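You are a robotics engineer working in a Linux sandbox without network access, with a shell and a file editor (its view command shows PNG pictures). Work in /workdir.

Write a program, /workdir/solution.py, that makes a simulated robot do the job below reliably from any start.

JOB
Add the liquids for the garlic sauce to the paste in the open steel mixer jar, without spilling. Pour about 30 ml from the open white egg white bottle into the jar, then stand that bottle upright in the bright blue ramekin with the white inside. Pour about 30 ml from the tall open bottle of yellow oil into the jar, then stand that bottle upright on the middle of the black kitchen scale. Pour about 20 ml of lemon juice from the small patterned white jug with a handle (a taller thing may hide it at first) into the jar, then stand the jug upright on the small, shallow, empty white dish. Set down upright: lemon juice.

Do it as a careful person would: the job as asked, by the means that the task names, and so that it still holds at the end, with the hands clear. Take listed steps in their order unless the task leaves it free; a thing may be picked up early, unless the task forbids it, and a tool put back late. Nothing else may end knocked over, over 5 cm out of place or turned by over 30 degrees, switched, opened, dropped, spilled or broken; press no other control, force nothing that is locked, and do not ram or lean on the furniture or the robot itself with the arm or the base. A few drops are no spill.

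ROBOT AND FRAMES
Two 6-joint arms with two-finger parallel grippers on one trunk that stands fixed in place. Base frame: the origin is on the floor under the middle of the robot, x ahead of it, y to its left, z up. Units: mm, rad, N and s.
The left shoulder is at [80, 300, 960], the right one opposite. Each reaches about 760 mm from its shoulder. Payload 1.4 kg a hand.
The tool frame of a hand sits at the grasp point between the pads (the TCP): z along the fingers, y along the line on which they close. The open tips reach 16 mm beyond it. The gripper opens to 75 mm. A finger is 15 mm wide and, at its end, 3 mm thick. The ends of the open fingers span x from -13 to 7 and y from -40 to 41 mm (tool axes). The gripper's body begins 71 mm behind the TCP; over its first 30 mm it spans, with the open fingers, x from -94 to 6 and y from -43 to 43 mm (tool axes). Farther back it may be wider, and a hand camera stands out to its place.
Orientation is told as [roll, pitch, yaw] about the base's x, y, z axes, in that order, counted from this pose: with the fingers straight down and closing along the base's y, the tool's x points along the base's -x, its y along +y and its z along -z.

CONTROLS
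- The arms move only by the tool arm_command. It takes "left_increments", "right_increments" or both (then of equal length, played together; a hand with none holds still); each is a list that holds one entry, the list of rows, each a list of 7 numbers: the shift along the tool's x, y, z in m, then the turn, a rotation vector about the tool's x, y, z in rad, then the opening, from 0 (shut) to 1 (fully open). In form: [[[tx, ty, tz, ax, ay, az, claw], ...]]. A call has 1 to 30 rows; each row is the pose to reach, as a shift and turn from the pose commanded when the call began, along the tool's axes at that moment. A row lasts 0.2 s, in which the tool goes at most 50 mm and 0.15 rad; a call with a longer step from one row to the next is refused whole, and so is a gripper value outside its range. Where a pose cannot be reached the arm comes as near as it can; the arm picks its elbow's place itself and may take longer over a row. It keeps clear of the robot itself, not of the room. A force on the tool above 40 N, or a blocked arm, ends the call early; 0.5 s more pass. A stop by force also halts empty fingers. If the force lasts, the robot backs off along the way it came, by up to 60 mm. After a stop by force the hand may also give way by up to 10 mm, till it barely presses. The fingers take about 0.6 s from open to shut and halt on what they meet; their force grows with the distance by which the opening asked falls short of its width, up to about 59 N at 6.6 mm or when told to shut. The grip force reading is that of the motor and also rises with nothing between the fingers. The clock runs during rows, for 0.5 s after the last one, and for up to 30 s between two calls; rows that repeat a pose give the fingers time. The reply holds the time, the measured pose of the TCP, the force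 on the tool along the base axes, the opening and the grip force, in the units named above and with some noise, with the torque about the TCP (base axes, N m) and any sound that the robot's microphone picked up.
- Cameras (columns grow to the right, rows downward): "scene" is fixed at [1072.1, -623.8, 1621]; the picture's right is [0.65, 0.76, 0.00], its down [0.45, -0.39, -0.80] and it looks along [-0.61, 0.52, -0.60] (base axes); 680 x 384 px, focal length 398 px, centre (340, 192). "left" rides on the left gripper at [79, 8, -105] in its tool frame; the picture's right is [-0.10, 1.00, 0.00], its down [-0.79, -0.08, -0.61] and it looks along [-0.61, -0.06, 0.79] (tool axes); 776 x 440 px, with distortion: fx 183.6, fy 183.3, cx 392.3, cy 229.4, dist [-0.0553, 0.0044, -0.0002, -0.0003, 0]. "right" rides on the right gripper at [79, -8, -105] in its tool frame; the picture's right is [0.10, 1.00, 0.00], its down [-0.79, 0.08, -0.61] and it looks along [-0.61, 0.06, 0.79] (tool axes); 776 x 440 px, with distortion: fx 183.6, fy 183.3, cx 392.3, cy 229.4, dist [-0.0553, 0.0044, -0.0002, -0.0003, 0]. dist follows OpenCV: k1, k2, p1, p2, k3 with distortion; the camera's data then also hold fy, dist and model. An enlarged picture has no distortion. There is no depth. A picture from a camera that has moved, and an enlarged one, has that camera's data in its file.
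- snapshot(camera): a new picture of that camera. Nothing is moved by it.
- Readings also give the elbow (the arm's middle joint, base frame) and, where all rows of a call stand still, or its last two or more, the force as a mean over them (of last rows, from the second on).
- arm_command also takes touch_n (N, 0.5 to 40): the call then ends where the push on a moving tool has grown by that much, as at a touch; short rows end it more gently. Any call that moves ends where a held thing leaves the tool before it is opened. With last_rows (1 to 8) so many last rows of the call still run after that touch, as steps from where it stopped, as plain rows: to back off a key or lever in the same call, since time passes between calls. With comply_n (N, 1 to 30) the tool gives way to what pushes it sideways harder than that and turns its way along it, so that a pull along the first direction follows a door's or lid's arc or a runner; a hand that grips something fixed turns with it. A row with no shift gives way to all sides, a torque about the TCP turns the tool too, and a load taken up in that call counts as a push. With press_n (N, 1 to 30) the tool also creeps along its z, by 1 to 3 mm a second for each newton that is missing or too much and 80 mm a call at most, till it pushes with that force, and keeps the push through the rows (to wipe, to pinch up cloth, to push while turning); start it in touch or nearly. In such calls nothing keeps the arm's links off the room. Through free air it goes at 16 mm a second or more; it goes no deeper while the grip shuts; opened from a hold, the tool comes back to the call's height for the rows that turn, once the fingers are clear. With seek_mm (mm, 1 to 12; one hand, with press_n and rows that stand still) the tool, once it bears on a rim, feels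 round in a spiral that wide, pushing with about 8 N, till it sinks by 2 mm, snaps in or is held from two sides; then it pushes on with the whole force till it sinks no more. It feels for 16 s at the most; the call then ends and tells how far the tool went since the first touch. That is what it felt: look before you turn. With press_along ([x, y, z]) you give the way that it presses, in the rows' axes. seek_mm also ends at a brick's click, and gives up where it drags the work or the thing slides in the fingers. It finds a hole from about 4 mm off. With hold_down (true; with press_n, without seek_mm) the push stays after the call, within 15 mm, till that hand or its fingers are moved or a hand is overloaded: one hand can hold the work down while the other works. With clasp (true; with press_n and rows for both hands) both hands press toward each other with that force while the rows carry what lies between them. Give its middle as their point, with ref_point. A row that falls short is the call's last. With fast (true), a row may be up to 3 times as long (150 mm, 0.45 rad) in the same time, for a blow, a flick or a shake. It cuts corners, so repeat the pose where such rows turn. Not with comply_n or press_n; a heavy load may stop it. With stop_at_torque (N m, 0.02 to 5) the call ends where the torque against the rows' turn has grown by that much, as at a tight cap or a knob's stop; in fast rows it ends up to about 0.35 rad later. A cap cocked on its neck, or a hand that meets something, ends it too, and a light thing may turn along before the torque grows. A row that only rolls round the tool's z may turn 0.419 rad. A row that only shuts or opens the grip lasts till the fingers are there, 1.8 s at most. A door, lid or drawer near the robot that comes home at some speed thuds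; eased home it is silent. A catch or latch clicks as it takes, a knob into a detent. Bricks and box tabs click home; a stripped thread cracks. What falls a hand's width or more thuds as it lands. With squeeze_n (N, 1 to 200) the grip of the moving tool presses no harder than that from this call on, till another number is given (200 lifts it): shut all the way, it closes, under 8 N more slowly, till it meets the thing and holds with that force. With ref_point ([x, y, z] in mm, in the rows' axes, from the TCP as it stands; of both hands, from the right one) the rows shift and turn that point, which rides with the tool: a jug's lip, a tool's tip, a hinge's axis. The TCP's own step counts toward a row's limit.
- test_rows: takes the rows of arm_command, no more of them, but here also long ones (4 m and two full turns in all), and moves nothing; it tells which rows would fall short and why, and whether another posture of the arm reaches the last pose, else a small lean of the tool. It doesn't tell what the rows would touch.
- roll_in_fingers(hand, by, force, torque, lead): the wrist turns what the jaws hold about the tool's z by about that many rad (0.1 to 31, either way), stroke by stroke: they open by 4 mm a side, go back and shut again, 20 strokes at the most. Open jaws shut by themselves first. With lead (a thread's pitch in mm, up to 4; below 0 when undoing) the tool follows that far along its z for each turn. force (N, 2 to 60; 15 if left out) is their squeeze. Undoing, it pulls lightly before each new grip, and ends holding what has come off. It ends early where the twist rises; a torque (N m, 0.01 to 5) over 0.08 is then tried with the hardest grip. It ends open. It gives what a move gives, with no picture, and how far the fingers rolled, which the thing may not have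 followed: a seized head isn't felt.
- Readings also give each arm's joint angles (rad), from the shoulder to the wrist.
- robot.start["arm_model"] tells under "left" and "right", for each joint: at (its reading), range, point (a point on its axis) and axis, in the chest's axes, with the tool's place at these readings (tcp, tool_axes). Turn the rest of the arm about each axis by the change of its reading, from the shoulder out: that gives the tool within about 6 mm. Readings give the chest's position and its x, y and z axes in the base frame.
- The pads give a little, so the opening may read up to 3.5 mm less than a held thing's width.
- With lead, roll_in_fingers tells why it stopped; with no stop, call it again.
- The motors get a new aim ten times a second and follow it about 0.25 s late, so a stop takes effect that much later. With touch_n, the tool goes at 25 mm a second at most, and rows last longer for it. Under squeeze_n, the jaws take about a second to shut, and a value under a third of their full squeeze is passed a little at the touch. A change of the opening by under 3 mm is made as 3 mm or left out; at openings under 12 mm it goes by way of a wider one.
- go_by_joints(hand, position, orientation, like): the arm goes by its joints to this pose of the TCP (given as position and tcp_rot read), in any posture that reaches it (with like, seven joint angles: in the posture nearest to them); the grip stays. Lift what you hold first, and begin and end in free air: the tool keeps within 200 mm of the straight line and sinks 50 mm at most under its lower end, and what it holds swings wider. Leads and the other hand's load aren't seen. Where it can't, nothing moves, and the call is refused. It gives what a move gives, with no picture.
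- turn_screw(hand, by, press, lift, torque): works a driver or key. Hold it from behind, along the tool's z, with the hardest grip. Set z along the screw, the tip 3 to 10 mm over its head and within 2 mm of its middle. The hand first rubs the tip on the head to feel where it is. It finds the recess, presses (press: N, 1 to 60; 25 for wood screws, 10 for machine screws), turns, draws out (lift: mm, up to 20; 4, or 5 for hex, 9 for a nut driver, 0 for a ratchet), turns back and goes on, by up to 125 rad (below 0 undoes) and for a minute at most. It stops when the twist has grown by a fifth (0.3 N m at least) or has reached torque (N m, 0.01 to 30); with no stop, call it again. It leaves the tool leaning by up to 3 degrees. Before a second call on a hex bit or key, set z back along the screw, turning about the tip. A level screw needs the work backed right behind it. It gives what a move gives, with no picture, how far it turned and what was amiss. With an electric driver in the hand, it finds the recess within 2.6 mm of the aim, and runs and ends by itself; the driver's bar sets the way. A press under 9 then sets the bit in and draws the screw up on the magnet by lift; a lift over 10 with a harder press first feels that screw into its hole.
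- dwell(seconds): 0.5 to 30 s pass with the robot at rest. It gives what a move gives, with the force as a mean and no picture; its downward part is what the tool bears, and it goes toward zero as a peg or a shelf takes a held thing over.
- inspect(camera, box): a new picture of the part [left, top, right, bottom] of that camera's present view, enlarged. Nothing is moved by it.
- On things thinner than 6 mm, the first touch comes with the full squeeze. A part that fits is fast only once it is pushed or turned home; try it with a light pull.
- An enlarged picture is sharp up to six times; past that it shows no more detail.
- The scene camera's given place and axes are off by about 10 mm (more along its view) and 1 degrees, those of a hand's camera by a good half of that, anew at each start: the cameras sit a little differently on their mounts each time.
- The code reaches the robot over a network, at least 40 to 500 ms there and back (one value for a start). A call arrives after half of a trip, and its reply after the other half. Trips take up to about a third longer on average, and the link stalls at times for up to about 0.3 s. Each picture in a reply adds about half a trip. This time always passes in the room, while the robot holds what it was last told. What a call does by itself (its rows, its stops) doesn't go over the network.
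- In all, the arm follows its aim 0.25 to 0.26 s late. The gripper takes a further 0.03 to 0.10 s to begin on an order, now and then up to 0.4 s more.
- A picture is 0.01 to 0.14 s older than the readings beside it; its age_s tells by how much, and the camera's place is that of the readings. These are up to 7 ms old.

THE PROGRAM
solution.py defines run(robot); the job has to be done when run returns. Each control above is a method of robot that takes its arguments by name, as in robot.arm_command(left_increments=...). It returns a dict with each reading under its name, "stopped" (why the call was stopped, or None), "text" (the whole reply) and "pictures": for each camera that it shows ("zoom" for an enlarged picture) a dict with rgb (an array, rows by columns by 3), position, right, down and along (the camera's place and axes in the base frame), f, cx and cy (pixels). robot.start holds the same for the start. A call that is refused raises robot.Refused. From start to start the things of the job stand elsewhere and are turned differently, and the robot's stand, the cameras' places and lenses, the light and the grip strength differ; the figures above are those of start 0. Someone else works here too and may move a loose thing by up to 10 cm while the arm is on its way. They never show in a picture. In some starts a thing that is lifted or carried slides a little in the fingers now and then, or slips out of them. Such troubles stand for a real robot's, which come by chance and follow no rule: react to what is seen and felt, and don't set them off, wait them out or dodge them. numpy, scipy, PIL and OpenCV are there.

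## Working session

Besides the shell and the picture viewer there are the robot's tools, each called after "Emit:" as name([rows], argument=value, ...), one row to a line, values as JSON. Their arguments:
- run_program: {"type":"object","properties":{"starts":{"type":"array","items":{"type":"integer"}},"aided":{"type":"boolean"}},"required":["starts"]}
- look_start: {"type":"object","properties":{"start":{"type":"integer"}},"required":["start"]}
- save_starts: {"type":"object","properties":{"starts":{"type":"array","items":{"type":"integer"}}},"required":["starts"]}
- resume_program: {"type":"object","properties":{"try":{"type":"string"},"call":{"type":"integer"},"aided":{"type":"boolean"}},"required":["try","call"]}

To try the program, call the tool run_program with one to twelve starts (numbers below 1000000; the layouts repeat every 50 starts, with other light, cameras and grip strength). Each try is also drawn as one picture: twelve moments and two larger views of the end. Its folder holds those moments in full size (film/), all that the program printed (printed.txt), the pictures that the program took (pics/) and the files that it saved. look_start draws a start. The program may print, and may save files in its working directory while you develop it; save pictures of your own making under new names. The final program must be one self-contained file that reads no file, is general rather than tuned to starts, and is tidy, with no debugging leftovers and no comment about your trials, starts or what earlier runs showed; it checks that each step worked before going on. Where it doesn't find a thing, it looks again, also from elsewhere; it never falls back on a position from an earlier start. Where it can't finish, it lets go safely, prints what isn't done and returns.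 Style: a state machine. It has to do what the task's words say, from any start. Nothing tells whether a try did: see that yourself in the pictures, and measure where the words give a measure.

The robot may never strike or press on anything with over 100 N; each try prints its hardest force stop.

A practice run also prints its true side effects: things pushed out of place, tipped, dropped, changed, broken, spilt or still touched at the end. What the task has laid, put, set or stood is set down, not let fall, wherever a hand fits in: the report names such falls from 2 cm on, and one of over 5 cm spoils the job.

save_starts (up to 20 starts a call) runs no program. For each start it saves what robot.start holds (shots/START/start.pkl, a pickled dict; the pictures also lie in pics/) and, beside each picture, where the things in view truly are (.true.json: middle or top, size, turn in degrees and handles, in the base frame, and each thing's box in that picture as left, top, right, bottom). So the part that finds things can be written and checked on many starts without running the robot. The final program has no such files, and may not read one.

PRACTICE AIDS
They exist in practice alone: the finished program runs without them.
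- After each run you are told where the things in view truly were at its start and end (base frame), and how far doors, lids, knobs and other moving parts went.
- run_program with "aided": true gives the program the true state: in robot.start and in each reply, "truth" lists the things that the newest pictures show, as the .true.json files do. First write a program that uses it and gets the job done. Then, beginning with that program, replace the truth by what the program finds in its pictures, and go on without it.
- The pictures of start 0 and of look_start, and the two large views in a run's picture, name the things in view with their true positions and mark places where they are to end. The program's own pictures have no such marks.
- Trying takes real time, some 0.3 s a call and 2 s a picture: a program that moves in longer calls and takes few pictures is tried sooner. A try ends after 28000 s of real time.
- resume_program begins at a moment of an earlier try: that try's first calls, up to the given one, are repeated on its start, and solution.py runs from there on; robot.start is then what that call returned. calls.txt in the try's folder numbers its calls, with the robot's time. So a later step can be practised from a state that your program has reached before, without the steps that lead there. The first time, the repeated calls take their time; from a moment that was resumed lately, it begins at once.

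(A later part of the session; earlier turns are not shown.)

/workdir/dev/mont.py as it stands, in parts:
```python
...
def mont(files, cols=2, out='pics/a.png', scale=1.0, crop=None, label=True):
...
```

```bash
cd /workdir; cat src/70_pour.py src/80_job.py
```

```text
# ---------------------------------------------------------------- measuring the dose

PITCH = 0.3     # mm for each pixel of the gauge


def thin(image):
    """What is narrow in a picture: steps and broad shades are taken out."""
    return image - median_filter(image, size=(1, 27))


class Gauge:
    """Measures the stream in enlarged pictures of the jar's mouth, against a picture taken before it ran."""

    def __init__(self, view, jar, lip, smear):
        self.view, self.lip, self.smear, self.side = view, lip, smear / PITCH, unit(np.cross(lip - view.eye, Z))
        rim = jar[:3, 3] + Z * SHAPES['jar'].height
        mouth, edge = (self.on_plane(rim + circle(radius, 0)) for radius in (62, 82))
        falls = np.arange(edge[:, 1].min(), edge[:, 1].max(), PITCH)
        self.corner = np.array([-120 * PITCH, falls[0]])
        self.cells = np.dstack(np.meshgrid(np.arange(240.0), np.arange(len(falls))))
        points = lip + (self.corner[0] + PITCH * self.cells[..., :1]) * self.side - falls[:, None, None] * Z
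        self.pixels = view.pixels(points).astype(np.float32)
        self.free = ((self.pixels > 12) & (self.pixels < view.size - 13)).all(-1)
        self.mouth = self.covered([mouth], 0) & (np.abs(self.cells[..., 0] - 120) < 80)
        self.drift, self.sharp = np.zeros(2), 0.0
        self.dry = remap(view.tones[..., 0], self.pixels)
        self.thin = thin(self.dry)

    def on_plane(self, points):
        """Where points show on the upright plane through the lip, as (to the side, down)."""
        normal, rays = np.cross(self.side, Z), points - self.view.eye
        met = self.view.eye - self.lip + rays * ((self.lip - self.view.eye) @ normal / (rays @ normal))[:, None]
        return np.c_[met @ self.side, -met[:, 2]]

    def covered(self, outlines, margin):
        mask = np.zeros(self.cells.shape[:2], np.uint8)
        for outline in outlines:
            hull = cv2.convexHull(np.clip((outline - self.corner) / PITCH, -5000, 5000).astype(np.int32))
            cv2.fillConvexPoly(mask, hull, 1)
            cv2.polylines(mask, [hull], True, 1, 1 + int(2 * margin / PITCH))
        return mask > 0

    def aligned(self, view):
        """A picture laid over the dry one, as the watching hand creeps."""
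        def detail(image):
            return blurred(image, 2) - cv2.blur(image, (41, 41))

        dry = detail(self.dry)
        around = cv2.copyMakeBorder(detail(remap(view.tones[..., 0], self.pixels)), *[40] * 4, cv2.BORDER_CONSTANT)
        likeness = cv2.matchTemplate(around, dry * self.free, cv2.TM_CCORR)
        self.drift = np.array(cv2.minMaxLoc(likeness)[3]) - 40.0
        slopes = np.dstack(np.gradient(dry)[::-1])[self.free]
        for _ in range(5):
            latest = remap(view.tones[..., 0], remap(self.pixels, self.cells + self.drift))
            error = (detail(latest) - dry)[self.free]
            weighted = slopes.T / (1 + (error / 0.03) ** 2)
            self.drift -= np.linalg.solve(weighted @ slopes + 1e-4 * np.eye(2), weighted @ error)
        if np.median(np.abs(error)) > 0.7 * np.median(np.abs(dry[self.free])):
            raise Failed('the jar no longer looks as it did')
        return latest

    def wet(self, latest, clear):
        """Where liquid falls. It is thin and sharp, unlike the reflections in the steel, and new in each picture."""
        change = thin(latest) - self.thin
        fine, coarse = (cv2.GaussianBlur(change, (0, 0), sigma, sigmaY=self.smear) for sigma in (0.7, 2.2))
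        before, self.sharp = self.sharp, fine - coarse
        clue = np.abs(self.sharp) > max(0.048, 12 * np.median(np.abs(self.sharp[clear])))
        patches = cv2.connectedComponents(cv2.dilate(clue.astype(np.uint8), np.ones((7, 11), np.uint8)))[1]
        renewed, whole = (np.bincount(patches.ravel(), part.ravel() ** 2) for part in (self.sharp - before, self.sharp))
        wet = (np.abs(fine) > 0.35 * cv2.dilate(np.abs(fine), np.ones((5, 15), np.uint8))) & clear & (patches > 0)
        wet = wet & (renewed > 0.35 * whole)[patches]
        return cv2.morphologyEx(wet.astype(np.uint8), cv2.MORPH_CLOSE, np.ones((1, 7), np.uint8))

    def past(self, parts):
        """The cells that these parts leave free, and in how many rows the stream would show there."""
        free = self.free & ~self.covered([self.on_plane(part) for part in parts], 8)
        return free, np.count_nonzero((free & self.mouth)[:, 100:140].all(1))

    def width(self, view, parts):
        """A measure of the stream's width, or None if its way can't be seen. parts: what stands in the view."""
        self.free, rows = self.past(parts)
        self.rows = rows  # dev
        if rows < 25:
            return None
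        wet = self.wet(self.aligned(view), self.free & self.mouth)
        self.shown = None, wet  # dev
        return np.sqrt(wet.sum(1) * PITCH).sum() / (rows + 15)


class Watch:
    """A camera, trained on the jar's mouth. seen_at: where that camera has the jar."""

    def __init__(self, rig, way, wide, seen_at):
        self.rig, self.way, self.wide = rig, way, wide
        self.offset = seen_at[:3, 3] - way.jar.pose[:3, 3]
        self.box = wide.pixels(seen_at[:3, 3] + circle(92, way.jar.shape.height))
        tilt = way.vessel.steepest - 14
        self.gauge = Gauge(rig.enlarged(wide, self.box), seen_at, way.lip_at(way.tool(tilt)) + self.offset, way.vessel.liquid.smear)
        self.rows = self.gauge.past(self.parts(way.tool(tilt)) + self.parts(way.space.arm.tool))[1]

    def parts(self, T):
        """The working hand and its vessel with the tool at T, where this camera has them."""
        arm = self.way.space.arm
        parts = hand_parts(arm.hand, arm.width) + [apply(arm.in_hand, part) for part in arm.held.shape.parts]
        return [apply(T, part) + self.offset for part in parts]

    def width(self):
        """The stream's width in a new picture, if that shows its way, and the picture's age."""
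        view, parts = self.rig.enlarged(self.wide, self.box), self.parts(self.way.space.arm.tool)
        self.last = view, parts  # dev
        return self.gauge.width(view, parts), view.age


def capacity(shape, vessel, tilts):
    """How many ml a vessel keeps at these tilts."""
    z = np.arange(3, shape.height, 0.5)
    radius = shape.radius_at(z) - vessel.wall
    edge = np.clip((vessel.lip[0] - 2.5 - np.outer(1 / np.tan(tilts * DEG), shape.height - z)) / radius, -1, 1)
    return (radius ** 2 * (np.arccos(edge) - edge * np.sqrt(1 - edge ** 2))).sum(1) * 0.5 / 1000


class Dose:
    """Reckons what has run out, weighing guesses at the filling, at how early it drips and at the gauge's scale."""

    def __init__(self, shape, vessel, now, tilt):
        self.liquid, self.time = vessel.liquid, now
        self.tilts = np.arange(100, 30, -0.25)
        self.keeps = self.liquid.bulk * capacity(shape, vessel, self.tilts)
        filling, early, scale = np.ix_(np.linspace(-5, 4, 600), np.linspace(0, 1, 5), np.linspace(-2, 2, 7))
        self.filling, self.early = self.liquid.filling * (1 + 0.2 * filling), self.liquid.early * early
        self.scale = self.liquid.width * np.exp(0.22 * scale)
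        self.poured = self.flow = 0 * filling * early
        self.belief = self.poured - 5 * np.log1p(filling ** 2 / 9) - 0.5 * scale ** 2
        self.history = [(now, tilt)]

    def run_until(self, now):
        times = np.linspace(self.time, now, 2 + int((now - self.time) / 0.1))
        for tilt in np.interp(times[1:] - self.liquid.delay, *np.array(self.history).T):
            over = self.filling - self.poured - np.interp(-tilt, -self.tilts, self.keeps)
            drops = self.liquid.drip * np.clip((over + self.early) / 2, 0, 1) * np.exp(-self.poured / 5.5)
            self.flow = np.maximum(over, 0) / self.liquid.lag + drops
            self.poured = self.poured + self.flow * (times[1] - times[0])
        self.time = now

    def see(self, width):
        """Weigh in a measured width. Drops may be missed, and now and then something else is taken for one."""
        noticed = 0.02 + 0.93 * (1 - np.exp(-self.flow / self.liquid.faint))
        if width < 0.015:
            self.belief = self.belief + np.log(1 - noticed)
        else:
            error = np.log(width / (self.scale * (self.flow + 0.08) ** self.liquid.growth)) / 0.45
            self.belief = self.belief + np.log(noticed) - 3 * np.log1p(error ** 2 / 5)

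    def weights(self):
        weights = np.exp(self.belief - self.belief.max()).sum(2, keepdims=True)
        return weights / weights.sum()

    def mean(self, values):
        return float((self.weights() * values).sum())

    def time_to(self, amount):
        """How long it takes at the present tilt till this much has run out."""
        share = (amount - self.mean(self.poured)) / (self.mean(self.flow) * self.liquid.lag + 0.01)
        return -self.liquid.lag * math.log(max(1 - share, 0.01))

    def tilt_for(self, over):
        """The tilt at which this many ml stand over the lip, if the vessel is as full as it well may be."""
        left = (self.filling - self.poured).ravel()
        order = np.argsort(left)
        most = np.interp(0.985, np.cumsum(self.weights().ravel()[order]), left[order])
        return np.interp(most - over, self.keeps, self.tilts)


# ---------------------------------------------------------------- the job

# The postures from which either hand looks over the counter; it rests in the first lookout.
RISEN = (-0.04, -0.14, 1.51, 1.39, 1.56, -0.04)
LOOKOUTS = [(-0.28, -0.04, 1.12, 1.43, 1.28, -0.40), (0.28, -0.59, 2.05, 0.37, 1.59, -1.48), (0.61, 0.33, 0.58, 1.45, 2.13, 0.49)]
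OUTPOSTS = [(-0.17, 0.36, 1.11, 0.46, 1.13, -1.42), (0.28, 0.16, 1.45, 0.23, 1.62, 1.56), (-0.24, 0.62, 0.9, 0.28, 0.34, -1.76)]
SEARCH_ORDER = ('jar', 'oil', 'egg', 'ramekin', 'scale', 'dish', 'jug')
PATIENCE = 14       # mishaps before the job is given up


def surroundings(middle, radius):
    return middle + np.vstack([circle(radius, z, radius) for z in (0, 150)])


def upright(T):
    return pose(rot(Z, azimuth(T[:3, 0])), T[:3, 3])


class Job:
    """A state machine: each state is a method that returns the next one. A state that fails leads to recover."""

    def __init__(self, robot):
        self.rig = Rig(robot)
        self.world, self.things = self.rig.world, self.rig.world.things
        self.first_view = self.rig.view(robot.start['pictures']['scene'], 'scene')
        self.errands = {name: ['pour', 'place'] for name in VESSELS}
        self.poured = dict.fromkeys(VESSELS, 0.0)
        self.mishaps, self.tilt, self.watched_from = 0, 0.0, []
        self.arm = self.rig.arms['left']
        self.thing = self.vessel = self.goal = None
        self.grip = self.origin = self.first_seen = self.stand = None
        self.way = self.watch = self.dose = None
        self.note = self.world.note  # dev

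    def run(self):
        state = self.survey
        while state:
            self.enter(state)  # dev
            try:
                state = state()
            except Exception as trouble:    # whatever it is, a vessel must not stay tipped
                self.trace()  # dev
                print('%s: %s' % (state.__name__.replace('_', ' '), trouble))
                self.mishaps += 1
                state = self.recover if self.mishaps < PATIENCE + 5 else None
        undone = ['%s the %s' % (step, VESSELS[name].label) for name, errand in self.errands.items() for step in errand]
        print('Not done: ' + ', '.join(undone) if undone else 'All three liquids are poured and their vessels stand in place.')

    def enter(self, state):  # dev
        pass  # dev

    def trace(self):  # dev
        pass  # dev

    def record(self, *what):  # dev
        pass  # dev

    @property
    def errand(self):
        return self.errands[self.thing.name]

    @property
    def play(self):
        """How far the held vessel may be off in the fingers. The jug's outline does not tell its lean."""
        return IN_FINGERS * np.repeat([1, 0.2 if self.thing.shape.tubes else 1], 3)

    # ------------------------------------------------------------ looking

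    def scene_view(self, middle, radius=170):
        self.first_view.pose = self.world.calibration.camera(self.first_view)
        return self.rig.enlarged(self.first_view, self.first_view.pixels(surroundings(middle, radius)))

    def scene_views(self):
        return [self.scene_view(np.array([560, y, COUNTER])) for y in (230, 0, -230)]

    def hand_views(self, arm, y):
        """A wide picture from a hand, and an enlarged one of the counter about this y."""
        wide = self.rig.picture(arm.hand)
        self.world.calibration.take_bearings(wide)
        worktop = WORKTOP[12:-12:6, ::6].reshape(-1, 3)
        ahead = worktop[(np.abs(worktop[:, 1] - y) < 190) & wide.shows(worktop)]
        if not len(ahead):
            return [wide]
        middle = np.clip(np.median(wide.pixels(ahead), 0), [190, 108], wide.size - [191, 109])
        return [wide, self.rig.enlarged(wide, middle + [[-190, -108], [190, 108]])]

    def views_of(self, thing):
        return [self.scene_view(thing.pose[:3, 3])] + [self.rig.picture(hand) for hand in SIDE]

    def look_over(self):
        """Bring the places of the things that are still to be used up to date."""
        views = self.scene_views() + [self.rig.picture(hand) for hand in SIDE]
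        finished = [self.things[name] for done, errand in self.errands.items() if not errand for name in (done, VESSELS[done].goal)]
        for thing in self.world.others(self.arm.held, *finished):
            self.world.stays(thing, views)

    def sight(self, thing, view=None, spread=NEARBY):
        """Take a standing thing's place from the working hand's camera. Fails if it has gone."""
        match = self.world.spot(thing, view or self.rig.picture(self.arm.hand), spread)
        self.note('sight', thing.name, match.score, match.seen, difference(match.pose, thing.pose) / [1, 1, 1, DEG, DEG, DEG])
        if match.score > SURE and match.seen > 0.25:
            thing.pose = upright(match.pose)
            return match
        before = thing.pose
        if not self.world.stays(thing, self.views_of(thing)):
            if thing.pose is before:
                thing.pose = None
            raise Failed('the %s is not where it was' % thing.name)
        return None

    def sight_held(self, view=None):
        """Follow a slide of the vessel in the fingers, by what has changed in their camera since it was gripped."""
        arm, thing, view = self.arm, self.thing, view or self.rig.picture(self.arm.hand)
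        self.world.screen([view], thing)
        expected, downhill = arm.tool @ self.first_seen, unit(arm.tool[2, 1] * arm.tool[:3, 1] - Z)
        still = fit(view, thing.shape, expected, 0.1 * IN_FINGERS, 4)
        slid = max((fit(view, thing.shape, shift(slide * downhill) @ expected, self.play, 14) for slide in (0, 13, 26, 39)),
                   key=lambda match: match.score * match.seen)
        self.note('held', still.score, slid.score, slid.seen, difference(slid.pose, expected) / [1, 1, 1, DEG, DEG, DEG], arm.weight, arm.width)
< truncated lines 293-353 >
...eight off the arm."""
        rig, arm = self.rig, self.arm
        T = self.stand @ inv(arm.in_hand)
        rig.settle(arm, raised(T, rim + 6))
        rig.move(arm, [raised(T, 6)], SLOW)
        if arm.tool[2, 3] < T[2, 3] + 16:
            rig.settle(arm, raised(T, 6))
            self.note('over', difference(arm.tool, T) / [1, 1, 1, DEG, DEG, DEG])
            rig.move(arm, [T], SLOW)
            arm.bias = np.zeros(6)
            rig.move(arm, [raised(T, -3)], SLOW, 0.0)
        self.note('down', difference(arm.tool, T) / [1, 1, 1, DEG, DEG, DEG], arm.bias / DEG)
        if arm.tool[2, 3] > T[2, 3] + 11:
            arm.bias = np.zeros(6)
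            rig.move(arm, [raised(arm.tool, 20)], SLOW, self.vessel.weight)
            raise Failed('the %s did not come down' % self.vessel.label)

    def let_go(self):
        """Open the fingers and draw them away from the vessel."""
        arm = self.arm
        arm.held, arm.weight, arm.bias = None, 0.0, np.zeros(6)
        self.rig.grip(arm, FULL_OPENING)
        space, T = self.space(arm, self.thing), arm.tool
        ways = [drawn_back(T, 70), raised(drawn_back(T, 60), 25), raised(drawn_back(T, 45), 45)]
        self.rig.move(arm, [max(ways, key=lambda way: min(space.room(between(T, way)[4:]).min(), 10))], STEADY)

    # ------------------------------------------------------------ states: finding

    def survey(self):
        """Look over the counter from both hands, calibrate, and find the things."""
        arms, calibration = self.rig.arms.values(), self.world.calibration
        self.rig.move_all({arm: [raised(arm.tool, max(0, 990 - arm.tool[2, 3])), forward(arm.hand, RISEN)] for arm in arms})
        calibration.take_bearings(self.first_view)
        views = [self.first_view]
        for k, posture in enumerate(LOOKOUTS):
            self.rig.move_all({arm: arm.swing_to(posture) for arm in arms})
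            views += [view for arm in arms for view in self.hand_views(arm, 130 * SIDE[arm.hand])]
            views += self.scene_views() if k == 0 else []
        self.rig.move_all({arm: arm.swing_to(LOOKOUTS[0]) for arm in arms})
        calibration.adjust(views, [])
        for name in SEARCH_ORDER:
            if self.world.find(self.things[name], views, blur=2 if len(self.world.others()) < 3 else 1):
                calibration.adjust(views, self.world.others())
        for thing in self.world.others():
            self.world.refine(thing, views)
        calibration.adjust(views, self.world.others())
        return self.choose if len(self.world.others()) == len(self.things) else self.search

    def search(self):
        """Look from elsewhere for the things whose place is not known."""
        views = self.scene_views()
        for posture, arm in itertools.product(OUTPOSTS + LOOKOUTS, self.rig.arms.values()):
            missing = [self.things[name] for name in SEARCH_ORDER if self.things[name].pose is None]
            T = self.world.calibration.tool(arm.hand, posture)
            if missing and not arm.held and self.space(arm).room(T[None])[0] > 15:
                self.travel(arm, T)
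                views = views[:3] + views[3:][-6:] + self.hand_views(arm, 180 * SIDE[arm.hand])
                self.rest(arm)
                for thing in missing:
                    if self.world.find(thing, views, least=0.45):
                        self.world.refine(thing, views)
        if self.lacking():
            self.mishaps += PATIENCE // 3
            raise Failed('not found: ' + ', '.join(self.lacking()))
        return self.choose

    def lacking(self):
        """The things that the next errand needs and whose place is not known."""
        needed = next(([name, VESSELS[name].goal, 'jar'] for name, errand in self.errands.items() if errand), [])
        return [name for name in needed if self.things[name].pose is None]

    def choose(self):
        """Go on with the vessel in hand, or take up the next errand."""
        name = next((name for name, errand in self.errands.items() if errand), None)
        if name is None or self.mishaps > PATIENCE:
            return self.put_back if self.arm.held else self.withdraw
        self.thing, self.vessel, self.goal = self.things[name], VESSELS[name], self.things[VESSELS[name].goal]
        if self.lacking():
            return self.search
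        if self.arm.held:
            return self.carry_to_jar if 'pour' in self.errand else self.carry_to_goal
        return self.approach

    # ------------------------------------------------------------ states: picking up

    def approach(self):
        rig, thing = self.rig, self.thing
        for arm in rig.arms.values():
            self.rest(arm)
        self.look_over()
        side = thing.pose[1, 3] + self.goal.pose[1, 3]
        best = -np.inf, None, None
        for arm in sorted(rig.arms.values(), key=lambda arm: -side * SIDE[arm.hand]):
            if best[0] < -25:
                merit, *grip = best_grip(rig, arm, thing, self.errand)
                best = max(best, (merit, arm, grip), key=lambda option: option[0])
        if best[1] is None:
            raise Failed('no way to grip the %s' % self.vessel.label)
        _, self.arm, self.grip = best
        self.note('grip', best[0], self.arm.hand, self.grip[0] / DEG, *self.grip[1:])
        self.travel(self.arm, drawn_back(grip_pose(thing, *self.grip), STANDOFF), thing)
        return self.reach_in

    def reach_in(self):
        """Bring the open fingers round the vessel. They turn the jug's handle out of their way as they go."""
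        rig, arm, thing, bearing = self.rig, self.arm, self.thing, self.grip[0]
        self.sight(thing)
        rig.settle(arm, drawn_back(grip_pose(thing, *self.grip), 58), 3)
        self.sight(thing)
        T, space = grip_pose(thing, *self.grip), self.space(arm, thing)
        overshoot = next((far for far in np.arange(OVERSHOOT, 5, -6) if space.room((shift(polar(far, bearing)) @ T)[None])[0] > 5), 0)
        turned, push = pushed_handle(thing, bearing, overshoot)
        rig.move(arm, [T, shift(polar(overshoot, bearing)) @ T, T] if push else [T], SLOW)
        thing.pose = turned
        self.sight(thing)
        rig.settle(arm, grip_pose(thing, *self.grip))
        return self.close

    def close(self):
        rig, arm, thing = self.rig, self.arm, self.thing
        rig.grip(arm, 0)
        self.note('closed', arm.width)
        if abs(arm.width - 2 * thing.shape.radius_at(self.grip[1])) > 4.5:
            raise Failed('the fingers did not close on the body of the %s' % self.vessel.label)
        view = rig.picture(arm.hand)
        self.sight(thing, view)
        self.origin, arm.in_hand = thing.pose, inv(arm.tool) @ thing.pose
        arm.in_hand[1, 3] = 0
        arm.held, thing.pose = thing, arm.tool @ arm.in_hand
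        match = self.world.spot(thing, view, self.play, 14)
        self.note('first', match.score, match.seen, difference(match.pose, thing.pose) / [1, 1, 1, DEG, DEG, DEG])
        self.first_seen = inv(arm.tool) @ match.pose if match.score > LIKELY else arm.in_hand
        return self.lift

    def lift(self):
        self.rig.move(self.arm, lift_off(self.arm, self.arm.tool, self.goal), SLOW, self.vessel.weight)
        self.check_hold()
        return self.choose

    # ------------------------------------------------------------ states: pouring

    def carry_to_jar(self):
        rig, arm, watcher, jar = self.rig, self.arm, self.rig.other(self.arm), self.things['jar']
        self.rest(watcher)
        self.look_over()
        merit, self.way = best_pour(self.space(arm), jar)
        if merit < -45:
            self.mishaps += 1
            print('The %s has to be gripped anew to be poured.' % self.vessel.label)
            return self.put_back
        self.note('pour', merit, self.way.bearing / DEG, self.way.nearer, self.way.gap, 'aside', wrap(self.way.spin - azimuth(inv(arm.in_hand)[:3, 2])) / DEG)
        self.travel(arm, self.way.tool(0), jar)
        self.watched_from.append(watching_pose(rig, watcher, self.way, self.watched_from))
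        self.travel(watcher, self.watched_from[-1])
        view = rig.picture(arm.hand)
        self.check_hold(view)
        self.sight(jar, view)
        return self.tip_over

    def tip_over(self):
        """Bring the lip over the jar, short of the tilt at which anything runs, and get the watching camera ready."""
        rig, arm, way, vessel = self.rig, self.arm, self.way, self.vessel
        way.space = self.space(arm)
        self.tip(vessel.dry_tilt)
        self.check_hold()
        way.space = self.space(arm)
        self.tip(vessel.dry_tilt + 3)
        self.watch = self.watch_from(rig.picture(rig.other(arm).hand))
        self.by_hand = self.watch  # dev
        if self.watch.rows < 60:
            from_afar = self.watch_from(self.first_view, self.scene_view(self.things['jar'].pose[:3, 3]))
            self.watch = max(self.watch, from_afar, key=lambda watch: watch.rows)
        self.dose = Dose(self.thing.shape, vessel, rig.time, lean(self.thing.pose) / DEG)
        self.record('ready')  # dev
        return self.pour

    def pour(self):
        """Tip a little further, measure the stream, and stop in time for what is still to run."""
        rig, dose, liquid = self.rig, self.dose, self.vessel.liquid
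        wanted, before = liquid.dose - self.poured[self.thing.name], dose.history[-1][1]
        step = dose.tilt_for(min(liquid.head, wanted - dose.mean(dose.poured) + liquid.lag)) - before
        self.tip_by(np.clip(step, 0, 3), CREEP)
        dose.history += [(rig.began + 0.25, before), (rig.time - 0.2, lean(self.thing.pose) / DEG)]
        width, age = self.watch.width()
        trip = min(0.4 * rig.pause, 0.6)
        dose.run_until(rig.time + trip - age)
        if width is not None:
            dose.see(width)
        elif dose.mean(dose.poured) < 4:
            raise Failed('the stream would be hidden')
        self.record('shot', width)  # dev
        spare = dose.time_to(wanted) - (1.5 * trip + 0.45 + liquid.delay)
        if spare > rig.pause + 0.9 and self.tilt < self.vessel.steepest:
            return self.pour
        time.sleep(np.clip(spare, 0, 2))
        return self.tip_back

    def tip_back(self):
        """Cut the stream off, let the last drops fall into the jar, and come upright."""
        rig, dose, name = self.rig, self.dose, self.thing.name
        if dose:
            self.dose = None
            self.tip_by(-10, BRISK)
            dose.history += [(rig.began + 0.25, dose.history[-1][1]), (rig.time - 0.2, lean(self.thing.pose) / DEG)]
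            dose.run_until(rig.time + 1)
            self.poured[name] += dose.mean(dose.poured)
            self.record('back')  # dev
            rig.grip(self.arm, 0)
        self.tip(0)
        self.note('poured', self.poured[name])
        if self.poured[name] > 0.85 * self.vessel.liquid.dose:
            self.errand.remove('pour')
            self.watched_from.clear()
            return self.choose
        raise Failed('only about %.0f ml have run from the %s' % (self.poured[name], self.vessel.label))

    # ------------------------------------------------------------ states: setting down

    def carry_to_goal(self):
        rig, arm, goal = self.rig, self.arm, self.goal
        self.rest(rig.other(arm))
        self.look_over()
        self.sight_held()
        self.stand = best_placing(rig, arm, self.thing, arm.in_hand, goal)[1]
        over = raised(self.stand, goal.shape.height + 14) @ inv(arm.in_hand)
        backs = [shift(polar(-back, azimuth(over[:3, 2]))) @ over for back in (65, 40)]
        short = next((T for T in backs if self.space(arm).room_along([T, over]) > 10), over)
        self.travel(arm, short, goal)
        if short is not over:
            self.sight(goal)
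            rig.move(arm, [shift(seat_of(goal) - self.stand[:3, 3]) @ over], SLOW)
        return self.set_down

    def set_down(self):
        view = self.rig.picture(self.arm.hand)
        self.sight_held(view)
        self.sight(self.goal, view)
        # The foot swings outward as its weight comes off the soft wrist.
        self.stand = pose(self.stand[:3, :3], seat_of(self.goal) - polar(4, azimuth(self.arm.tool[:3, 2])))
        self.lower(self.goal.shape.height - SEATS[self.goal.name][2])
        return self.release

    def release(self):
        """Let go, and see that the vessel stands upright on its goal."""
        thing, goal = self.thing, self.goal
        thing.pose = self.stand
        self.let_go()
        view = self.rig.picture(self.arm.hand)
        match = self.sight(thing, view, IN_FINGERS)
        self.sight(goal, view)
        off = thing.pose[:3, 3] - seat_of(goal)
        self.note('seated', off, lean(match.pose) / DEG if match else None)
        if np.hypot(*off[:2]) > 16 or off[2] > 12 or match and lean(match.pose) > 9 * DEG:
            raise Failed('the %s does not stand well on the %s' % (self.vessel.label, goal.name))
        if 'pour' not in self.errand:
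            self.errand.remove('place')
        return self.choose

    def put_back(self):
        """Stand the held vessel down for the time being: where it was taken from if it is still there, else on its goal."""
        arm = self.arm
        self.stand = pose(upright(self.thing.pose)[:3, :3], self.origin[:3, 3])
        if np.linalg.norm(self.thing.pose[:2, 3] - self.origin[:2, 3]) > 45:
            if self.goal.pose is not None:
                return self.carry_to_goal
            self.stand = self.origin
            self.travel(arm, raised(self.stand, 25) @ inv(arm.in_hand))
        self.lower(0)
        self.thing.pose = self.stand
        self.let_go()
        return self.choose

    # ------------------------------------------------------------ states: mishaps and the end

    def recover(self):
        """Get the vessel upright, or the empty hand clear, before anything is tried again."""
        arm, thing = self.arm, self.thing
        if not self.world.others():
            return self.survey if self.mishaps < 3 else None
        if arm.held and arm.width < thing.shape.radius:
            over_goal = self.goal.pose is not None and np.linalg.norm(thing.place[:2] - self.goal.place[:2]) < 40
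            thing.pose = raised(standing(thing.place), over_goal * SEATS[self.goal.name][2])
            self.tilt, self.dose = 0.0, None
            self.let_go()
        elif arm.held:
            if self.tilt:
                return self.tip_back
            self.sight_held()
            return self.choose if self.hold_is_safe() else self.put_back
        elif thing and (thing.pose is None or np.linalg.norm(arm.tool[:2, 3] - thing.pose[:2, 3]) < 50):
            self.let_go()
        self.look_over()
        return self.choose

    def withdraw(self):
        for arm in self.rig.arms.values():
            self.rest(arm)


def run(robot):
    Job(robot).run()
```

```bash
cd /workdir; python3 - <<'E'
import sys; sys.path.insert(0,'dev')
from mont import mont
import glob
fs=[f'runs/030_start{s}/w{k}.png' for s in (200,201,250) for k in range(3)]
import cv2
print(cv2.imread(fs[0]).shape)
mont(fs,3,'pics/a.png',0.6,label=False)
fs=[f'runs/030_start{s}/w{k}.png' for s in (65,67,56) for k in range(4)]
mont(fs,4,'pics/b.png',0.5,label=False)
E
for s in 200 201 250 65 67 56; do echo $s; cat runs/030_start$s/printed.txt; done
```

```text
(80, 152, 3)
200
sim 384.9 real 2611 MB 384 poured {'egg': 0, 'oil': 0, 'jug': 0} left [] [('est', [('egg', 0.0), ('egg', 29.8), ('egg', 29.5)])]
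201
sim 440.8 real 2788 MB 383 poured {'egg': 0, 'oil': 0, 'jug': 0} left [] ['87 lift: stopped in row 10 (right hand): the held thing left the tool; the comm', ('est', [('egg', 0.0), ('egg', 29.8), ('egg', 29.7)])]
250
sim 338.3 real 2745 MB 384 poured {'egg': 0, 'oil': 0, 'jug': 0} left [] [('est', [('egg', 0.0), ('egg', 29.6), ('egg', 29.7)])]
65
sim 417.2 real 3301 MB 391 poured {'egg': 0, 'oil': 0, 'jug': 0} left [] ['233 lift: the oil bottle has slid in the fingers', '405 pour: the jar no longer looks as it did', ('est', [('oil', 0.0), ('oil', 29.6), ('jug', 0.0), ('jug', 18.8)])]
67
sim 484.0 real 3690 MB 410 poured {'egg': 0, 'oil': 0, 'jug': 0} left [] [('est', [('oil', 0.0), ('oil', 29.4), ('jug', 0.0), ('jug', 20.0)])]
56
sim 470.6 real 3576 MB 777 poured {'egg': 0, 'oil': 0, 'jug': 0} left [] ['43 close: the oil is not where it was', ('est', [('oil', 0.0), ('oil', 29.5), ('jug', 0.0), ('jug', 19.8)])]
```

View /workdir/pics/a.png

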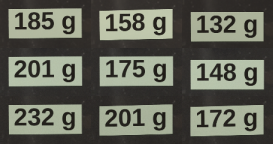

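View /workdir/pics/b.png

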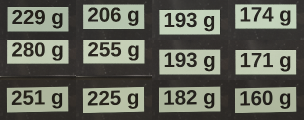

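```bash
cd /workdir/dev; cat t_gauge.py t_dose.py t_feat.py t_fitdose2.py t_loop.py; cat harness.py; sed -n 1,70p ../src/60_plan.py
```

```text
from replay import *
import sys,glob,os
def pours(run,book='extra'):
    d=load(run); out=[]
    for e in d.get(book) or []:
        if e['kind']=='gauge': out.append(dict(g=e,shots=[],back=None,run=run,d=d,name=e['name']))
        elif e['kind']=='shot': out[-1]['shots'].append(e)
        else: out[-1]['back']=e
    return out
def view_of(d,e):
    P=e['pose']
    return View(dict(rgb=cv2.imread(d['file'][e['n']])[...,::-1].copy(),f=e['focal'][0],cx=e['centre'][0],cy=e['centre'][1],right=P[:3,0],down=P[:3,1],along=P[:3,2],position=P[:3,3]),'left',{})
def regauge(p,ims=None):
    g=Gauge(view_of(p['d'],p['g']),p['g']['jar'],p['g']['lip'],VESSELS[p['name']].liquid.smear); out=[]
    for e in p['shots']:
        v=view_of(p['d'],e); f=g.width(v,e['parts']); out.append(dict(flow=f,rows=g.rows,**{a:e[a] for a in('tilt','t','began','pause','age','n')}))
        if ims is not None and f is not None:
            im=np.clip(128+g.sharp*1200,0,255).astype(np.uint8); im=np.dstack([im]*3); im[~(g.free&g.mouth)]//=np.array([1,1,2],np.uint8); im[g.shown[1]>0,2]=255
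            im=np.vstack([remap(v.rgb,g.pixels)[...,::-1],im])[:,45:195].copy(); cv2.putText(im,f"{e['tilt']:.1f} {f:.1f}",(2,14),0,0.5,(0,255,255),1); ims.append(im)
    return out
if __name__=='__main__':
    if sys.argv[1]=='cache':
        for r in sorted(glob.glob('../runs/'+sys.argv[2]+'*')):
            if not os.path.exists(r+'/log.pkl'): continue
            for k,p in enumerate(pours(r)):
                if p['shots']: pickle.dump(dict(name=p['name'],frames=regauge(p),back=p['back'],g={a:p['g'][a] for a in('t','tilt')}),open(f'/workdir/cache/{r[8:]}_{k}.pkl','wb'))
    else:
        ims=[]
        for a in sys.argv[3:]:
            r,k,sl=a.split(','); p=pours('../runs/'+r,'extra2' if k[0]=='s' else 'extra')[int(k.strip('s'))]; i=[]; regauge(p,i); ims+=eval('i[%s]'%sl)
        mont(ims,int(sys.argv[1]),out='../pics/a.png',scale=float(sys.argv[2]))
from util import *
import glob,sys
from weighed import TRUE
def replay(p,vessel=None,trace=None):
    vessel=vessel or VESSELS[p['name']]; d=Dose(SHAPES[p['name']],vessel,p['g']['t'],p['g']['tilt'])
    for f in p['frames']:
        d.history+=[(f['began']+0.25,d.history[-1][1]),(f['t']-0.2,f['tilt'])]
        d.run_until(f['t']+min(0.4*f['pause'],0.6)-f['age'])
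        if f['flow'] is not None: d.see(f['flow'])
        if trace is not None: trace.append((d.mean(d.flow),d.mean(d.poured)))
    b=p['back']
    if b: d.history+=[(b['began']+0.25,d.history[-1][1]),(b['t']-0.2,b['tilt'])]; d.run_until(b['t']+1)
    m=d.mean(d.poured); return m,math.sqrt(max(d.mean(d.poured**2)-m*m,0)),d
if __name__=='__main__':
  for f in sorted(glob.glob('/workdir/cache/'+(sys.argv[1] if len(sys.argv)>1 else '')+'*.pkl')):
    p=pickle.load(open(f,'rb')); F=p['frames']; k=f[15:-4]
    tot=sum((a['flow'] or 0)*(a['t']-b['t']) for a,b in zip(F[1:],F)); m,sd,d=replay(p)
    first=next((i for i,a in enumerate(F) if (a['flow'] or 0)>0.03),None)
    print(k,p['name'],f'true {TRUE.get(k)} est {m:.1f}+-{sd:.1f} fill {d.mean(d.filling):.0f} sum {tot:.0f} rows {F[-1]["rows"]}', '' if first is None else f'onset {F[first-1]["tilt"]:.1f}/{F[first]["tilt"]:.1f} end {F[-1]["tilt"]:.1f} '+' '.join('-' if a['flow'] is None else f'{a["flow"]:.1f}' for a in F[first:]))
from t_gauge import *
from weighed import TRUE
out={}
keys=set(TRUE)|{'021_start10_0','021_start10_1','021_start28_0','021_start28_1','021_start2_0','022_start100_0','023_start5_0','023_start5_1','023_start5_2','021_start10_2','021_start28_2'}
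for r in sorted({k.rsplit('_',1)[0] for k in keys}):
    for k,p in enumerate(pours('../runs/'+r)):
        key=f'{r}_{k}'
        if key not in keys: continue
        g=Gauge(view_of(p['d'],p['g']),p['g']['jar'],p['g']['lip'],VESSELS[p['name']].liquid.smear); F=[]
        for e in p['shots']:
            v=view_of(p['d'],e); f=g.width(v,e['parts'])
            F.append(dict(flow=f,rows=g.rows,wet=g.shown[1].copy(),**{a:e[a] for a in('tilt','t','began','pause','age','n')}))
        out[key]=dict(name=p['name'],frames=F,g={a:p['g'][a] for a in('t','tilt')},back=p['back'])
pickle.dump(out,open('/tmp/feat.pkl','wb'))
import sys; sys.path.insert(0,'/workdir/dev')
from util import *
from weighed import TRUE
from scipy.optimize import minimize
from scipy.special import gammaln
D=pickle.load(open('/tmp/feat.pkl','rb'))
def meas(a): return np.sqrt(a['wet'].sum(1)*.3).sum()/(a['rows']+15)
def run(P,x,true=None,trace=None):
    k=P['name']; T=np.arange(100,30,-.25); C=capacity(SHAPES[k],VESSELS[k],T)*x['slope']; F=P['frames']
    if 'y' not in F[0]:
        for a in F: a['y']=meas(a)
    i0=max(next(i for i,a in enumerate(F) if a['y']>0.07 and a['tilt']>{'egg':65,'oil':80,'jug':58}[k])-5,1); F=F[i0-1:]
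    on=np.interp(-F[min(5,len(F)-1)]['tilt'],-T,C)
    fill,sp,sc=np.ix_(on+np.linspace(-25,45,100)*(0.6 if k=='jug' else 1.3 if k=='oil' else 1),np.linspace(-2,2,5),np.linspace(-2,2,7))
    b=-0.5*(0*sp**2+sc**2)+0*fill; b=b-np.log(np.exp(b).sum()); sp=x['early']*(sp+2)/4; sc=np.exp(x['ssc']*sc)*x['shown']
    poured=0*fill*sp; t=F[0]['t']; H=[(t,F[0]['tilt'])]
    def until(t1):
        nonlocal t,poured
        ts=np.linspace(t,t1,2+int((t1-t)/0.1))
        for tilt in np.interp(ts[1:]-x['delay'],*np.array(H).T):
            raw=fill-poured-np.interp(-tilt,-T,C); over=np.maximum(raw,0); fl=np.minimum((over/x['head'])**x['power'],4*over)+x['drip']*np.clip((raw+sp)/2,0,1)*np.exp(-poured/x['first']); poured=poured+fl*(ts[1]-ts[0])
        t=t1; return fl
    for f in F[1:]:
        H+=[(f['began']+0.25,H[-1][1]),(f['t']-0.2,f['tilt'])]; q=until(f['t']+min(0.4*f['pause'],0.6)-f['age'])
        noticed=0.02+(0.98-x['miss'])*(1-np.exp(-q/x['q0']))
        if f['y']<0.015: b=b+np.log(1-noticed)
        else:
            e=np.log(f['y']/(sc*(q+x['eps'])**x['gamma']))/x['sigma']; b=b+np.log(noticed)-3*np.log1p(e**2/5)-np.log(x['sigma'])-0.97
    B=P['back']
    if B: H+=[(B['began']+0.25,H[-1][1]),(B['t']-0.2,B['tilt'])]; until(B['t']+1)
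    else: until(t+1)
    w=np.exp(b-b.max()); m=(w*poured).sum()/w.sum(); sd=math.sqrt((w*poured**2).sum()/w.sum()-m*m)
    if true is not None: b=b-0.5*((poured-true)/1.5)**2
    return np.log(np.exp(b-b.max()).sum())+b.max(),m,sd
X0={'egg':dict(slope=.92,head=4.4,power=1,delay=.2,shown=.37,gamma=1.0,sigma=.4,miss=.05,q0=.7,eps=.06,early=10,drip=.55,first=6,ssc=.2),
    'jug':dict(slope=.9,head=2.9,power=1,delay=.25,shown=.44,gamma=.45,sigma=.5,miss=.05,q0=.34,eps=.08,early=4,drip=.44,first=4.6,ssc=.25),
    'oil':dict(slope=1.05,head=6.5,power=1,delay=.3,shown=.21,gamma=.63,sigma=.45,miss=.05,q0=.27,eps=.11,early=3,drip=.2,first=3,ssc=.2)}
def report(name,x):
    print(name,{k:round(v,2) for k,v in x.items()}); tot=0
    for key,P in D.items():
        if P['name']==name: l,m,sd=run(P,x,TRUE.get(key)); tot+=l; print(f'   {key} {TRUE.get(key)} {m:.1f}+-{sd:.1f}',end=';')
    print('\n   ll',round(tot,1),flush=True)
if __name__=='__main__':
    for name in sys.argv[1].split(','):
        x0=X0[name]; free=sys.argv[2].split(','); report(name,x0)
        def xs(z): return {**x0,**{k:x0[k]*math.exp(v) for k,v in zip(free,z)}}
        def cost(z): return -sum(run(P,xs(z),TRUE.get(key))[0] for key,P in D.items() if P['name']==name)+0.5*sum((v/(0.08 if k=='slope' else 0.6))**2 for k,v in zip(free,z))
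        r=minimize(cost,np.zeros(len(free)),method='L-BFGS-B',options=dict(maxiter=25,eps=1e-3)); report(name,xs(r.x))
from util import *
import dataclasses,sys
rng=np.random.default_rng(1)
def sim(name,pause,fill,MX=3,verbose=False):
    v=VESSELS[name]; L=v.liquid; tl=np.arange(100,30,-.25); keeps=L.bulk*capacity(SHAPES[name],v,tl)*math.exp(.05*rng.normal())
    lag=L.lag*math.exp(.25*rng.normal()); early=rng.uniform(0,L.early); sc=L.width*math.exp(.22*rng.normal())
    t=0; tilt=v.dry_tilt+3; d=Dose(SHAPES[name],v,t,tilt); H=[(0,tilt)]; S=dict(t=0,p=0,f=0,mx=0)
    def until(t1):
        while S['t']<t1:
            over=fill-S['p']-np.interp(-np.interp(S['t']-L.delay,*np.array(H).T),-tl,keeps)
            S['f']=max(over,0)/lag+L.drip*np.clip((over+early)/2,0,1)*math.exp(-S['p']/5.5); S['p']+=S['f']*.05; S['t']+=.05; S['mx']=max(S['mx'],S['f'])
    n=0; nw=0
    while True:
        step=np.clip(d.tilt_for(min(L.head,L.dose-d.mean(d.poured)+L.lag))-tilt,0,MX); rows=math.ceil(step*DEG/0.1/.2+1e-6); rows+=min(rows-1,2)
        began=t+pause; t=began+.2*rows+.5; before=tilt; tilt+=step*(step>.1)+0.1*rng.normal()*(step>.1); H+=[(began+.25,before),(t-.2,tilt)]; d.history+=H[-2:]
        trip=.4*pause; until(t+trip-.07); d.run_until(t+trip-.07); n+=1
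        w=0 if rng.random()>.95*(1-math.exp(-S['f']/L.faint)) else sc*(S['f']+.08)**L.growth*math.exp(.45*rng.standard_t(5))
        nw+=S['f']>0.1; d.see(w)
        if verbose: print(f'{t:.1f} {tilt:.1f} f {S["f"]:.1f}/{d.mean(d.flow):.1f} p {S["p"]:.1f}/{d.mean(d.poured):.1f}')
        spare=d.time_to(L.dose)-(1.5*trip+.45+L.delay)
        if not(spare>pause+.9 and tilt<v.steepest): break
    began=t+pause+np.clip(spare,0,2); t=began+1.3; H+=[(began+.25,tilt),(t-.2,tilt-10)]; d.history+=H[-2:]; until(t+1); d.run_until(t+1)
    return S['p'],d.mean(d.poured),S['mx'],n,nw

name=sys.argv[1]
for head,MX in eval(sys.argv[2]):
    VESSELS[name].liquid.head=head
    R=np.array([sim(name,rng.uniform(.25,1.3),VESSELS[name].liquid.filling*rng.uniform(.75,1.3),MX) for _ in range(80)])
    print(name,head,MX,'true',R[:,0].mean().round(1),R[:,0].std().round(1),R[:,0].min().round(),R[:,0].max().round(),'est',R[:,1].mean().round(1),R[:,1].std().round(1),'peak',R[:,2].mean().round(1),R[:,2].max().round(1),'n',R[:,3:].mean(0),flush=True)
"""Development wrapper: logs every call, prints notes, compares with the truth."""
import sys, os, time, pickle, traceback
import sol
from sol import *
from util import true_pose, NAMES
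np.set_printoptions(precision=1, suppress=True, linewidth=200)
START=int(os.getcwd().split('start')[-1]) if 'start' in os.getcwd() else 0
def fmt(w):
    if isinstance(w,(float,np.floating)): return f'{w:.2f}'
    if isinstance(w,list): return '['+' '.join(map(fmt,w))+']'
    return str(w)
class Logged:
    def __init__(s,robot):
        s.robot=robot; s.start=robot.start; s.log=[]; s.truth={}; s.Refused=robot.Refused; s.n=0; s.keep('start',{},robot.start)
    def keep(s,name,kw,r):
        for t in r.get('truth') or []: s.truth[t['name']]=t
        s.log.append(dict(name=name,kw=kw,r={k:(v if k!='pictures' else {c:{a:b for a,b in p.items() if a!='rgb'} for c,p in v.items()}) for k,v in r.items() if k!='text'}))
    def __getattr__(s,name):
        def call(**kw):
            r=getattr(s.robot,name)(**kw); s.n+=1; s.keep(name,kw,r)
            if r.get('stopped'): print(s.n,'   STOPPED',r['stopped'])
            for k in r:
                if 'out of reach' in k or 'short' in k: print(s.n,'   REACH',k[:40],str(r[k])[:90])
            return r
        return call
def note_to(L):
    def note(*w): print(f'{L.n:3d}',' '.join(map(fmt,w)),flush=True)
    return note
def compare(job,L):
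    known=[t for t in job.world.others() if NAMES.get(t.name) in L.truth]
    if not known: return
    E=np.array([difference(t.pose,true_pose(L.truth,t.name)) for t in known]); m=np.median(E[:,:2],0)
    print('   vs truth: shift',m,' '.join(f'{t.name}{e[:2]-m}'+(f'{e[5]/DEG:.0f}d' if t.shape.turnable else '') for t,e in zip(known,E)),'missing',[t.name for t in job.things.values() if t.pose is None])
class Traced(Job):
    last=None; troubles=()
    def __init__(self,L):
        super().__init__(L); self.L=L; self.extra=[]; self.extra2=[]; self.troubles=[]; self.weighings=0
    def enter(self,state):
        if state.__name__!=self.last: self.note('STATE',state.__name__,self.rig.time)
        if self.last=='survey': compare(self,self.L)
        self.last=state.__name__
    def trace(self):
        e=sys.exc_info()[1]; self.troubles.append(f'{self.L.n} {self.last}: {str(e)[:70]}')
        if not isinstance(e,Failed): traceback.print_exc(file=sys.stdout)
    twice=()
    def record(self,kind,flow=None):
        rig,w,d=self.rig,self.watch,self.dose; tilt=lean(self.thing.pose)/DEG
        if kind=='ready':
            self.second=None
            if self.thing.name in self.twice: self.second=self.by_hand if w is not self.by_hand else self.watch_from(self.first_view,self.scene_view(self.things['jar'].pose[:3,3]))
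            self.ns={id(x):next(n for n in range(self.L.n,0,-1) if self.L.log[n]['kw'].get('camera')==x.wide.camera and self.L.log[n]['name']=='inspect') for x in (w,self.second) if x}
        for w,book in (w,self.extra),(self.second,self.extra2):
            if w is None: continue
            e=dict(kind=kind,name=self.thing.name,n=self.L.n,cycle=self.weighings,t=rig.time,began=rig.began,pause=rig.pause,tilt=tilt,hand=self.arm.hand,camera=w.wide.camera)
            if kind=='ready':
                v=w.gauge.view; e.update(kind='gauge',n=self.ns[id(w)],pose=v.pose,focal=v.focal,centre=v.centre,lip=w.gauge.lip,jar=shift(w.offset)@self.things['jar'].pose)
            if kind=='shot':
                if w is self.second:
                    try: f2=w.width()[0]
                    except Failed: f2=-1.
                    self.note('      second',f2,'rows',w.gauge.rows); e['n']=self.L.n
                else: self.note('   t',rig.time,'cmd',self.tilt,'tilt',tilt,'flow',flow,'model',d.mean(d.flow),'poured',d.mean(d.poured),'fill',d.mean(d.filling),'rows',w.gauge.rows)
                v,parts=w.last
                e.update(age=v.age,vessel=self.thing.pose.copy(),lip=self.way.lip_at(self.arm.tool)+w.offset,pose=v.pose,focal=v.focal,centre=v.centre,weight=self.arm.weight,q=self.arm.q,parts=[p.astype(np.float32) for p in parts],flow=flow)
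            book.append(e)
def main(robot,cls=Traced):
    out=sys.stdout; sys.stdout=open('notes.txt','w',1); L=Logged(robot); t0=time.time(); World.note=staticmethod(note_to(L))
    job=cls(L)
    try: job.run()
    except BaseException as e: traceback.print_exc(file=sys.stdout); print('ERROR',repr(e)[:200],file=out)
    pickle.dump(dict(log=L.log,errors=job.world.calibration.errors,extra=job.extra,extra2=job.extra2),open('log.pkl','wb'))
    import resource; print('sim',job.rig.time,'real',round(time.time()-t0),'MB',resource.getrusage(0).ru_maxrss//1024,'poured',{k:round(v) for k,v in job.poured.items()},'left',[k for k,v in job.errands.items() if v],job.troubles,file=out); sys.stdout=out
# ---------------------------------------------------------------- planning

AMPLE = 35.0
STANDOFF = 85.0
OVERSHOOT = 26.0    # how far the open fingers go past the jug to turn its handle away


@dataclass
class Liquid:
    """How much is wanted of a liquid, and how it runs. Amounts are in ml."""

    dose: float
    filling: float      # roughly, in its vessel
    bulk: float         # what its vessel keeps of it, over what the vessel's shape lets expect
    lag: float          # what stands over the lip runs off in about so many seconds
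    delay: float        # seconds till the stream answers a tilt
    early: float        # drops may come when it is still this far from the lip
    drip: float         # and they make so many ml/s at first
    faint: float        # a flow under this often shows in no picture
    width: float        # mm of stream that a picture shows at 1 ml/s
    growth: float       # the power of the flow by which that grows
    smear: float        # the length in mm over which its stream looks the same
    head: float         # what is to stand over the lip while it is poured


@dataclass
class Vessel:
    """How a vessel is gripped and poured, and where it ends. Angles are in degrees."""

    label: str
    goal: str
    weight: float       # roughly, in N
    grips: tuple        # height of the grip and dip of the fingers, the best first
    highest_grip: float
    ahead: float        # how far its axis stands beyond the grasp point
    lip: tuple          # radius and height of its rim
    lead: float         # how far the lip goes past the jar's middle
    gap: float          # how high it should stay over the jar's rim where it would hide its own stream
    asides: tuple       # angles between the fingers and the way it tips, the best first
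    crossing: float     # what it costs to tip it toward the arm's own side, where it hides the jar
    dry_tilt: float     # up to here nothing runs out
    steepest: float
    wall: float
    liquid: Liquid


EGG_WHITE = Liquid(30, 160, 0.94, 4.5, 0.2, 10, 0.6, 0.75, 0.37, 1.05, 0.9, 12)
OIL = Liquid(30, 265, 1.14, 7.0, 0.3, 2.6, 0.22, 0.27, 0.19, 0.63, 0.45, 14)
LEMON_JUICE = Liquid(20, 60, 0.91, 2.5, 0.25, 3.7, 0.44, 0.35, 0.45, 0.45, 0.45, 6.5)
VESSELS = {
    'egg': Vessel('egg white bottle', 'ramekin', 1.8, ((79, 20), (84, 15), (73, 25), (70, 31), (70, 38)), 95, 3,
                  (13, 138), -12, 20, (70, 60, 80, 50, 90), 20, 52, 96, 1.5, EGG_WHITE),
    'oil': Vessel('oil bottle', 'scale', 2.6, ((92, 16), (88, 23), (98, 10), (80, 31), (72, 39)), 130, 0,
                  (12, 218), -12, 20, (80, 70, 90, 60), 25, 62, 96, 1.5, OIL),
    'jug': Vessel('lemon juice jug', 'dish', 1.5, ((65, 23), (64, 28), (67, 20), (64, 35), (64, 43)), 76, 5,
                  (23, 80), 6, 45, (45, 53, 61, 69, 77, 85), 2, 47, 86, 2.5, LEMON_JUICE),
}
# Where a vessel's foot rests on each of the goals, in the goal's frame.
SEATS = {'ramekin': (0, 0, 8), 'scale': (17, 0, 18), 'dish': (0, 0, 8)}


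def raised(T, height):
    return shift(0, 0, height) @ T


def drawn_back(T, distance):
    return T @ shift(0, 0, -distance)


def inward(arm, T):
```

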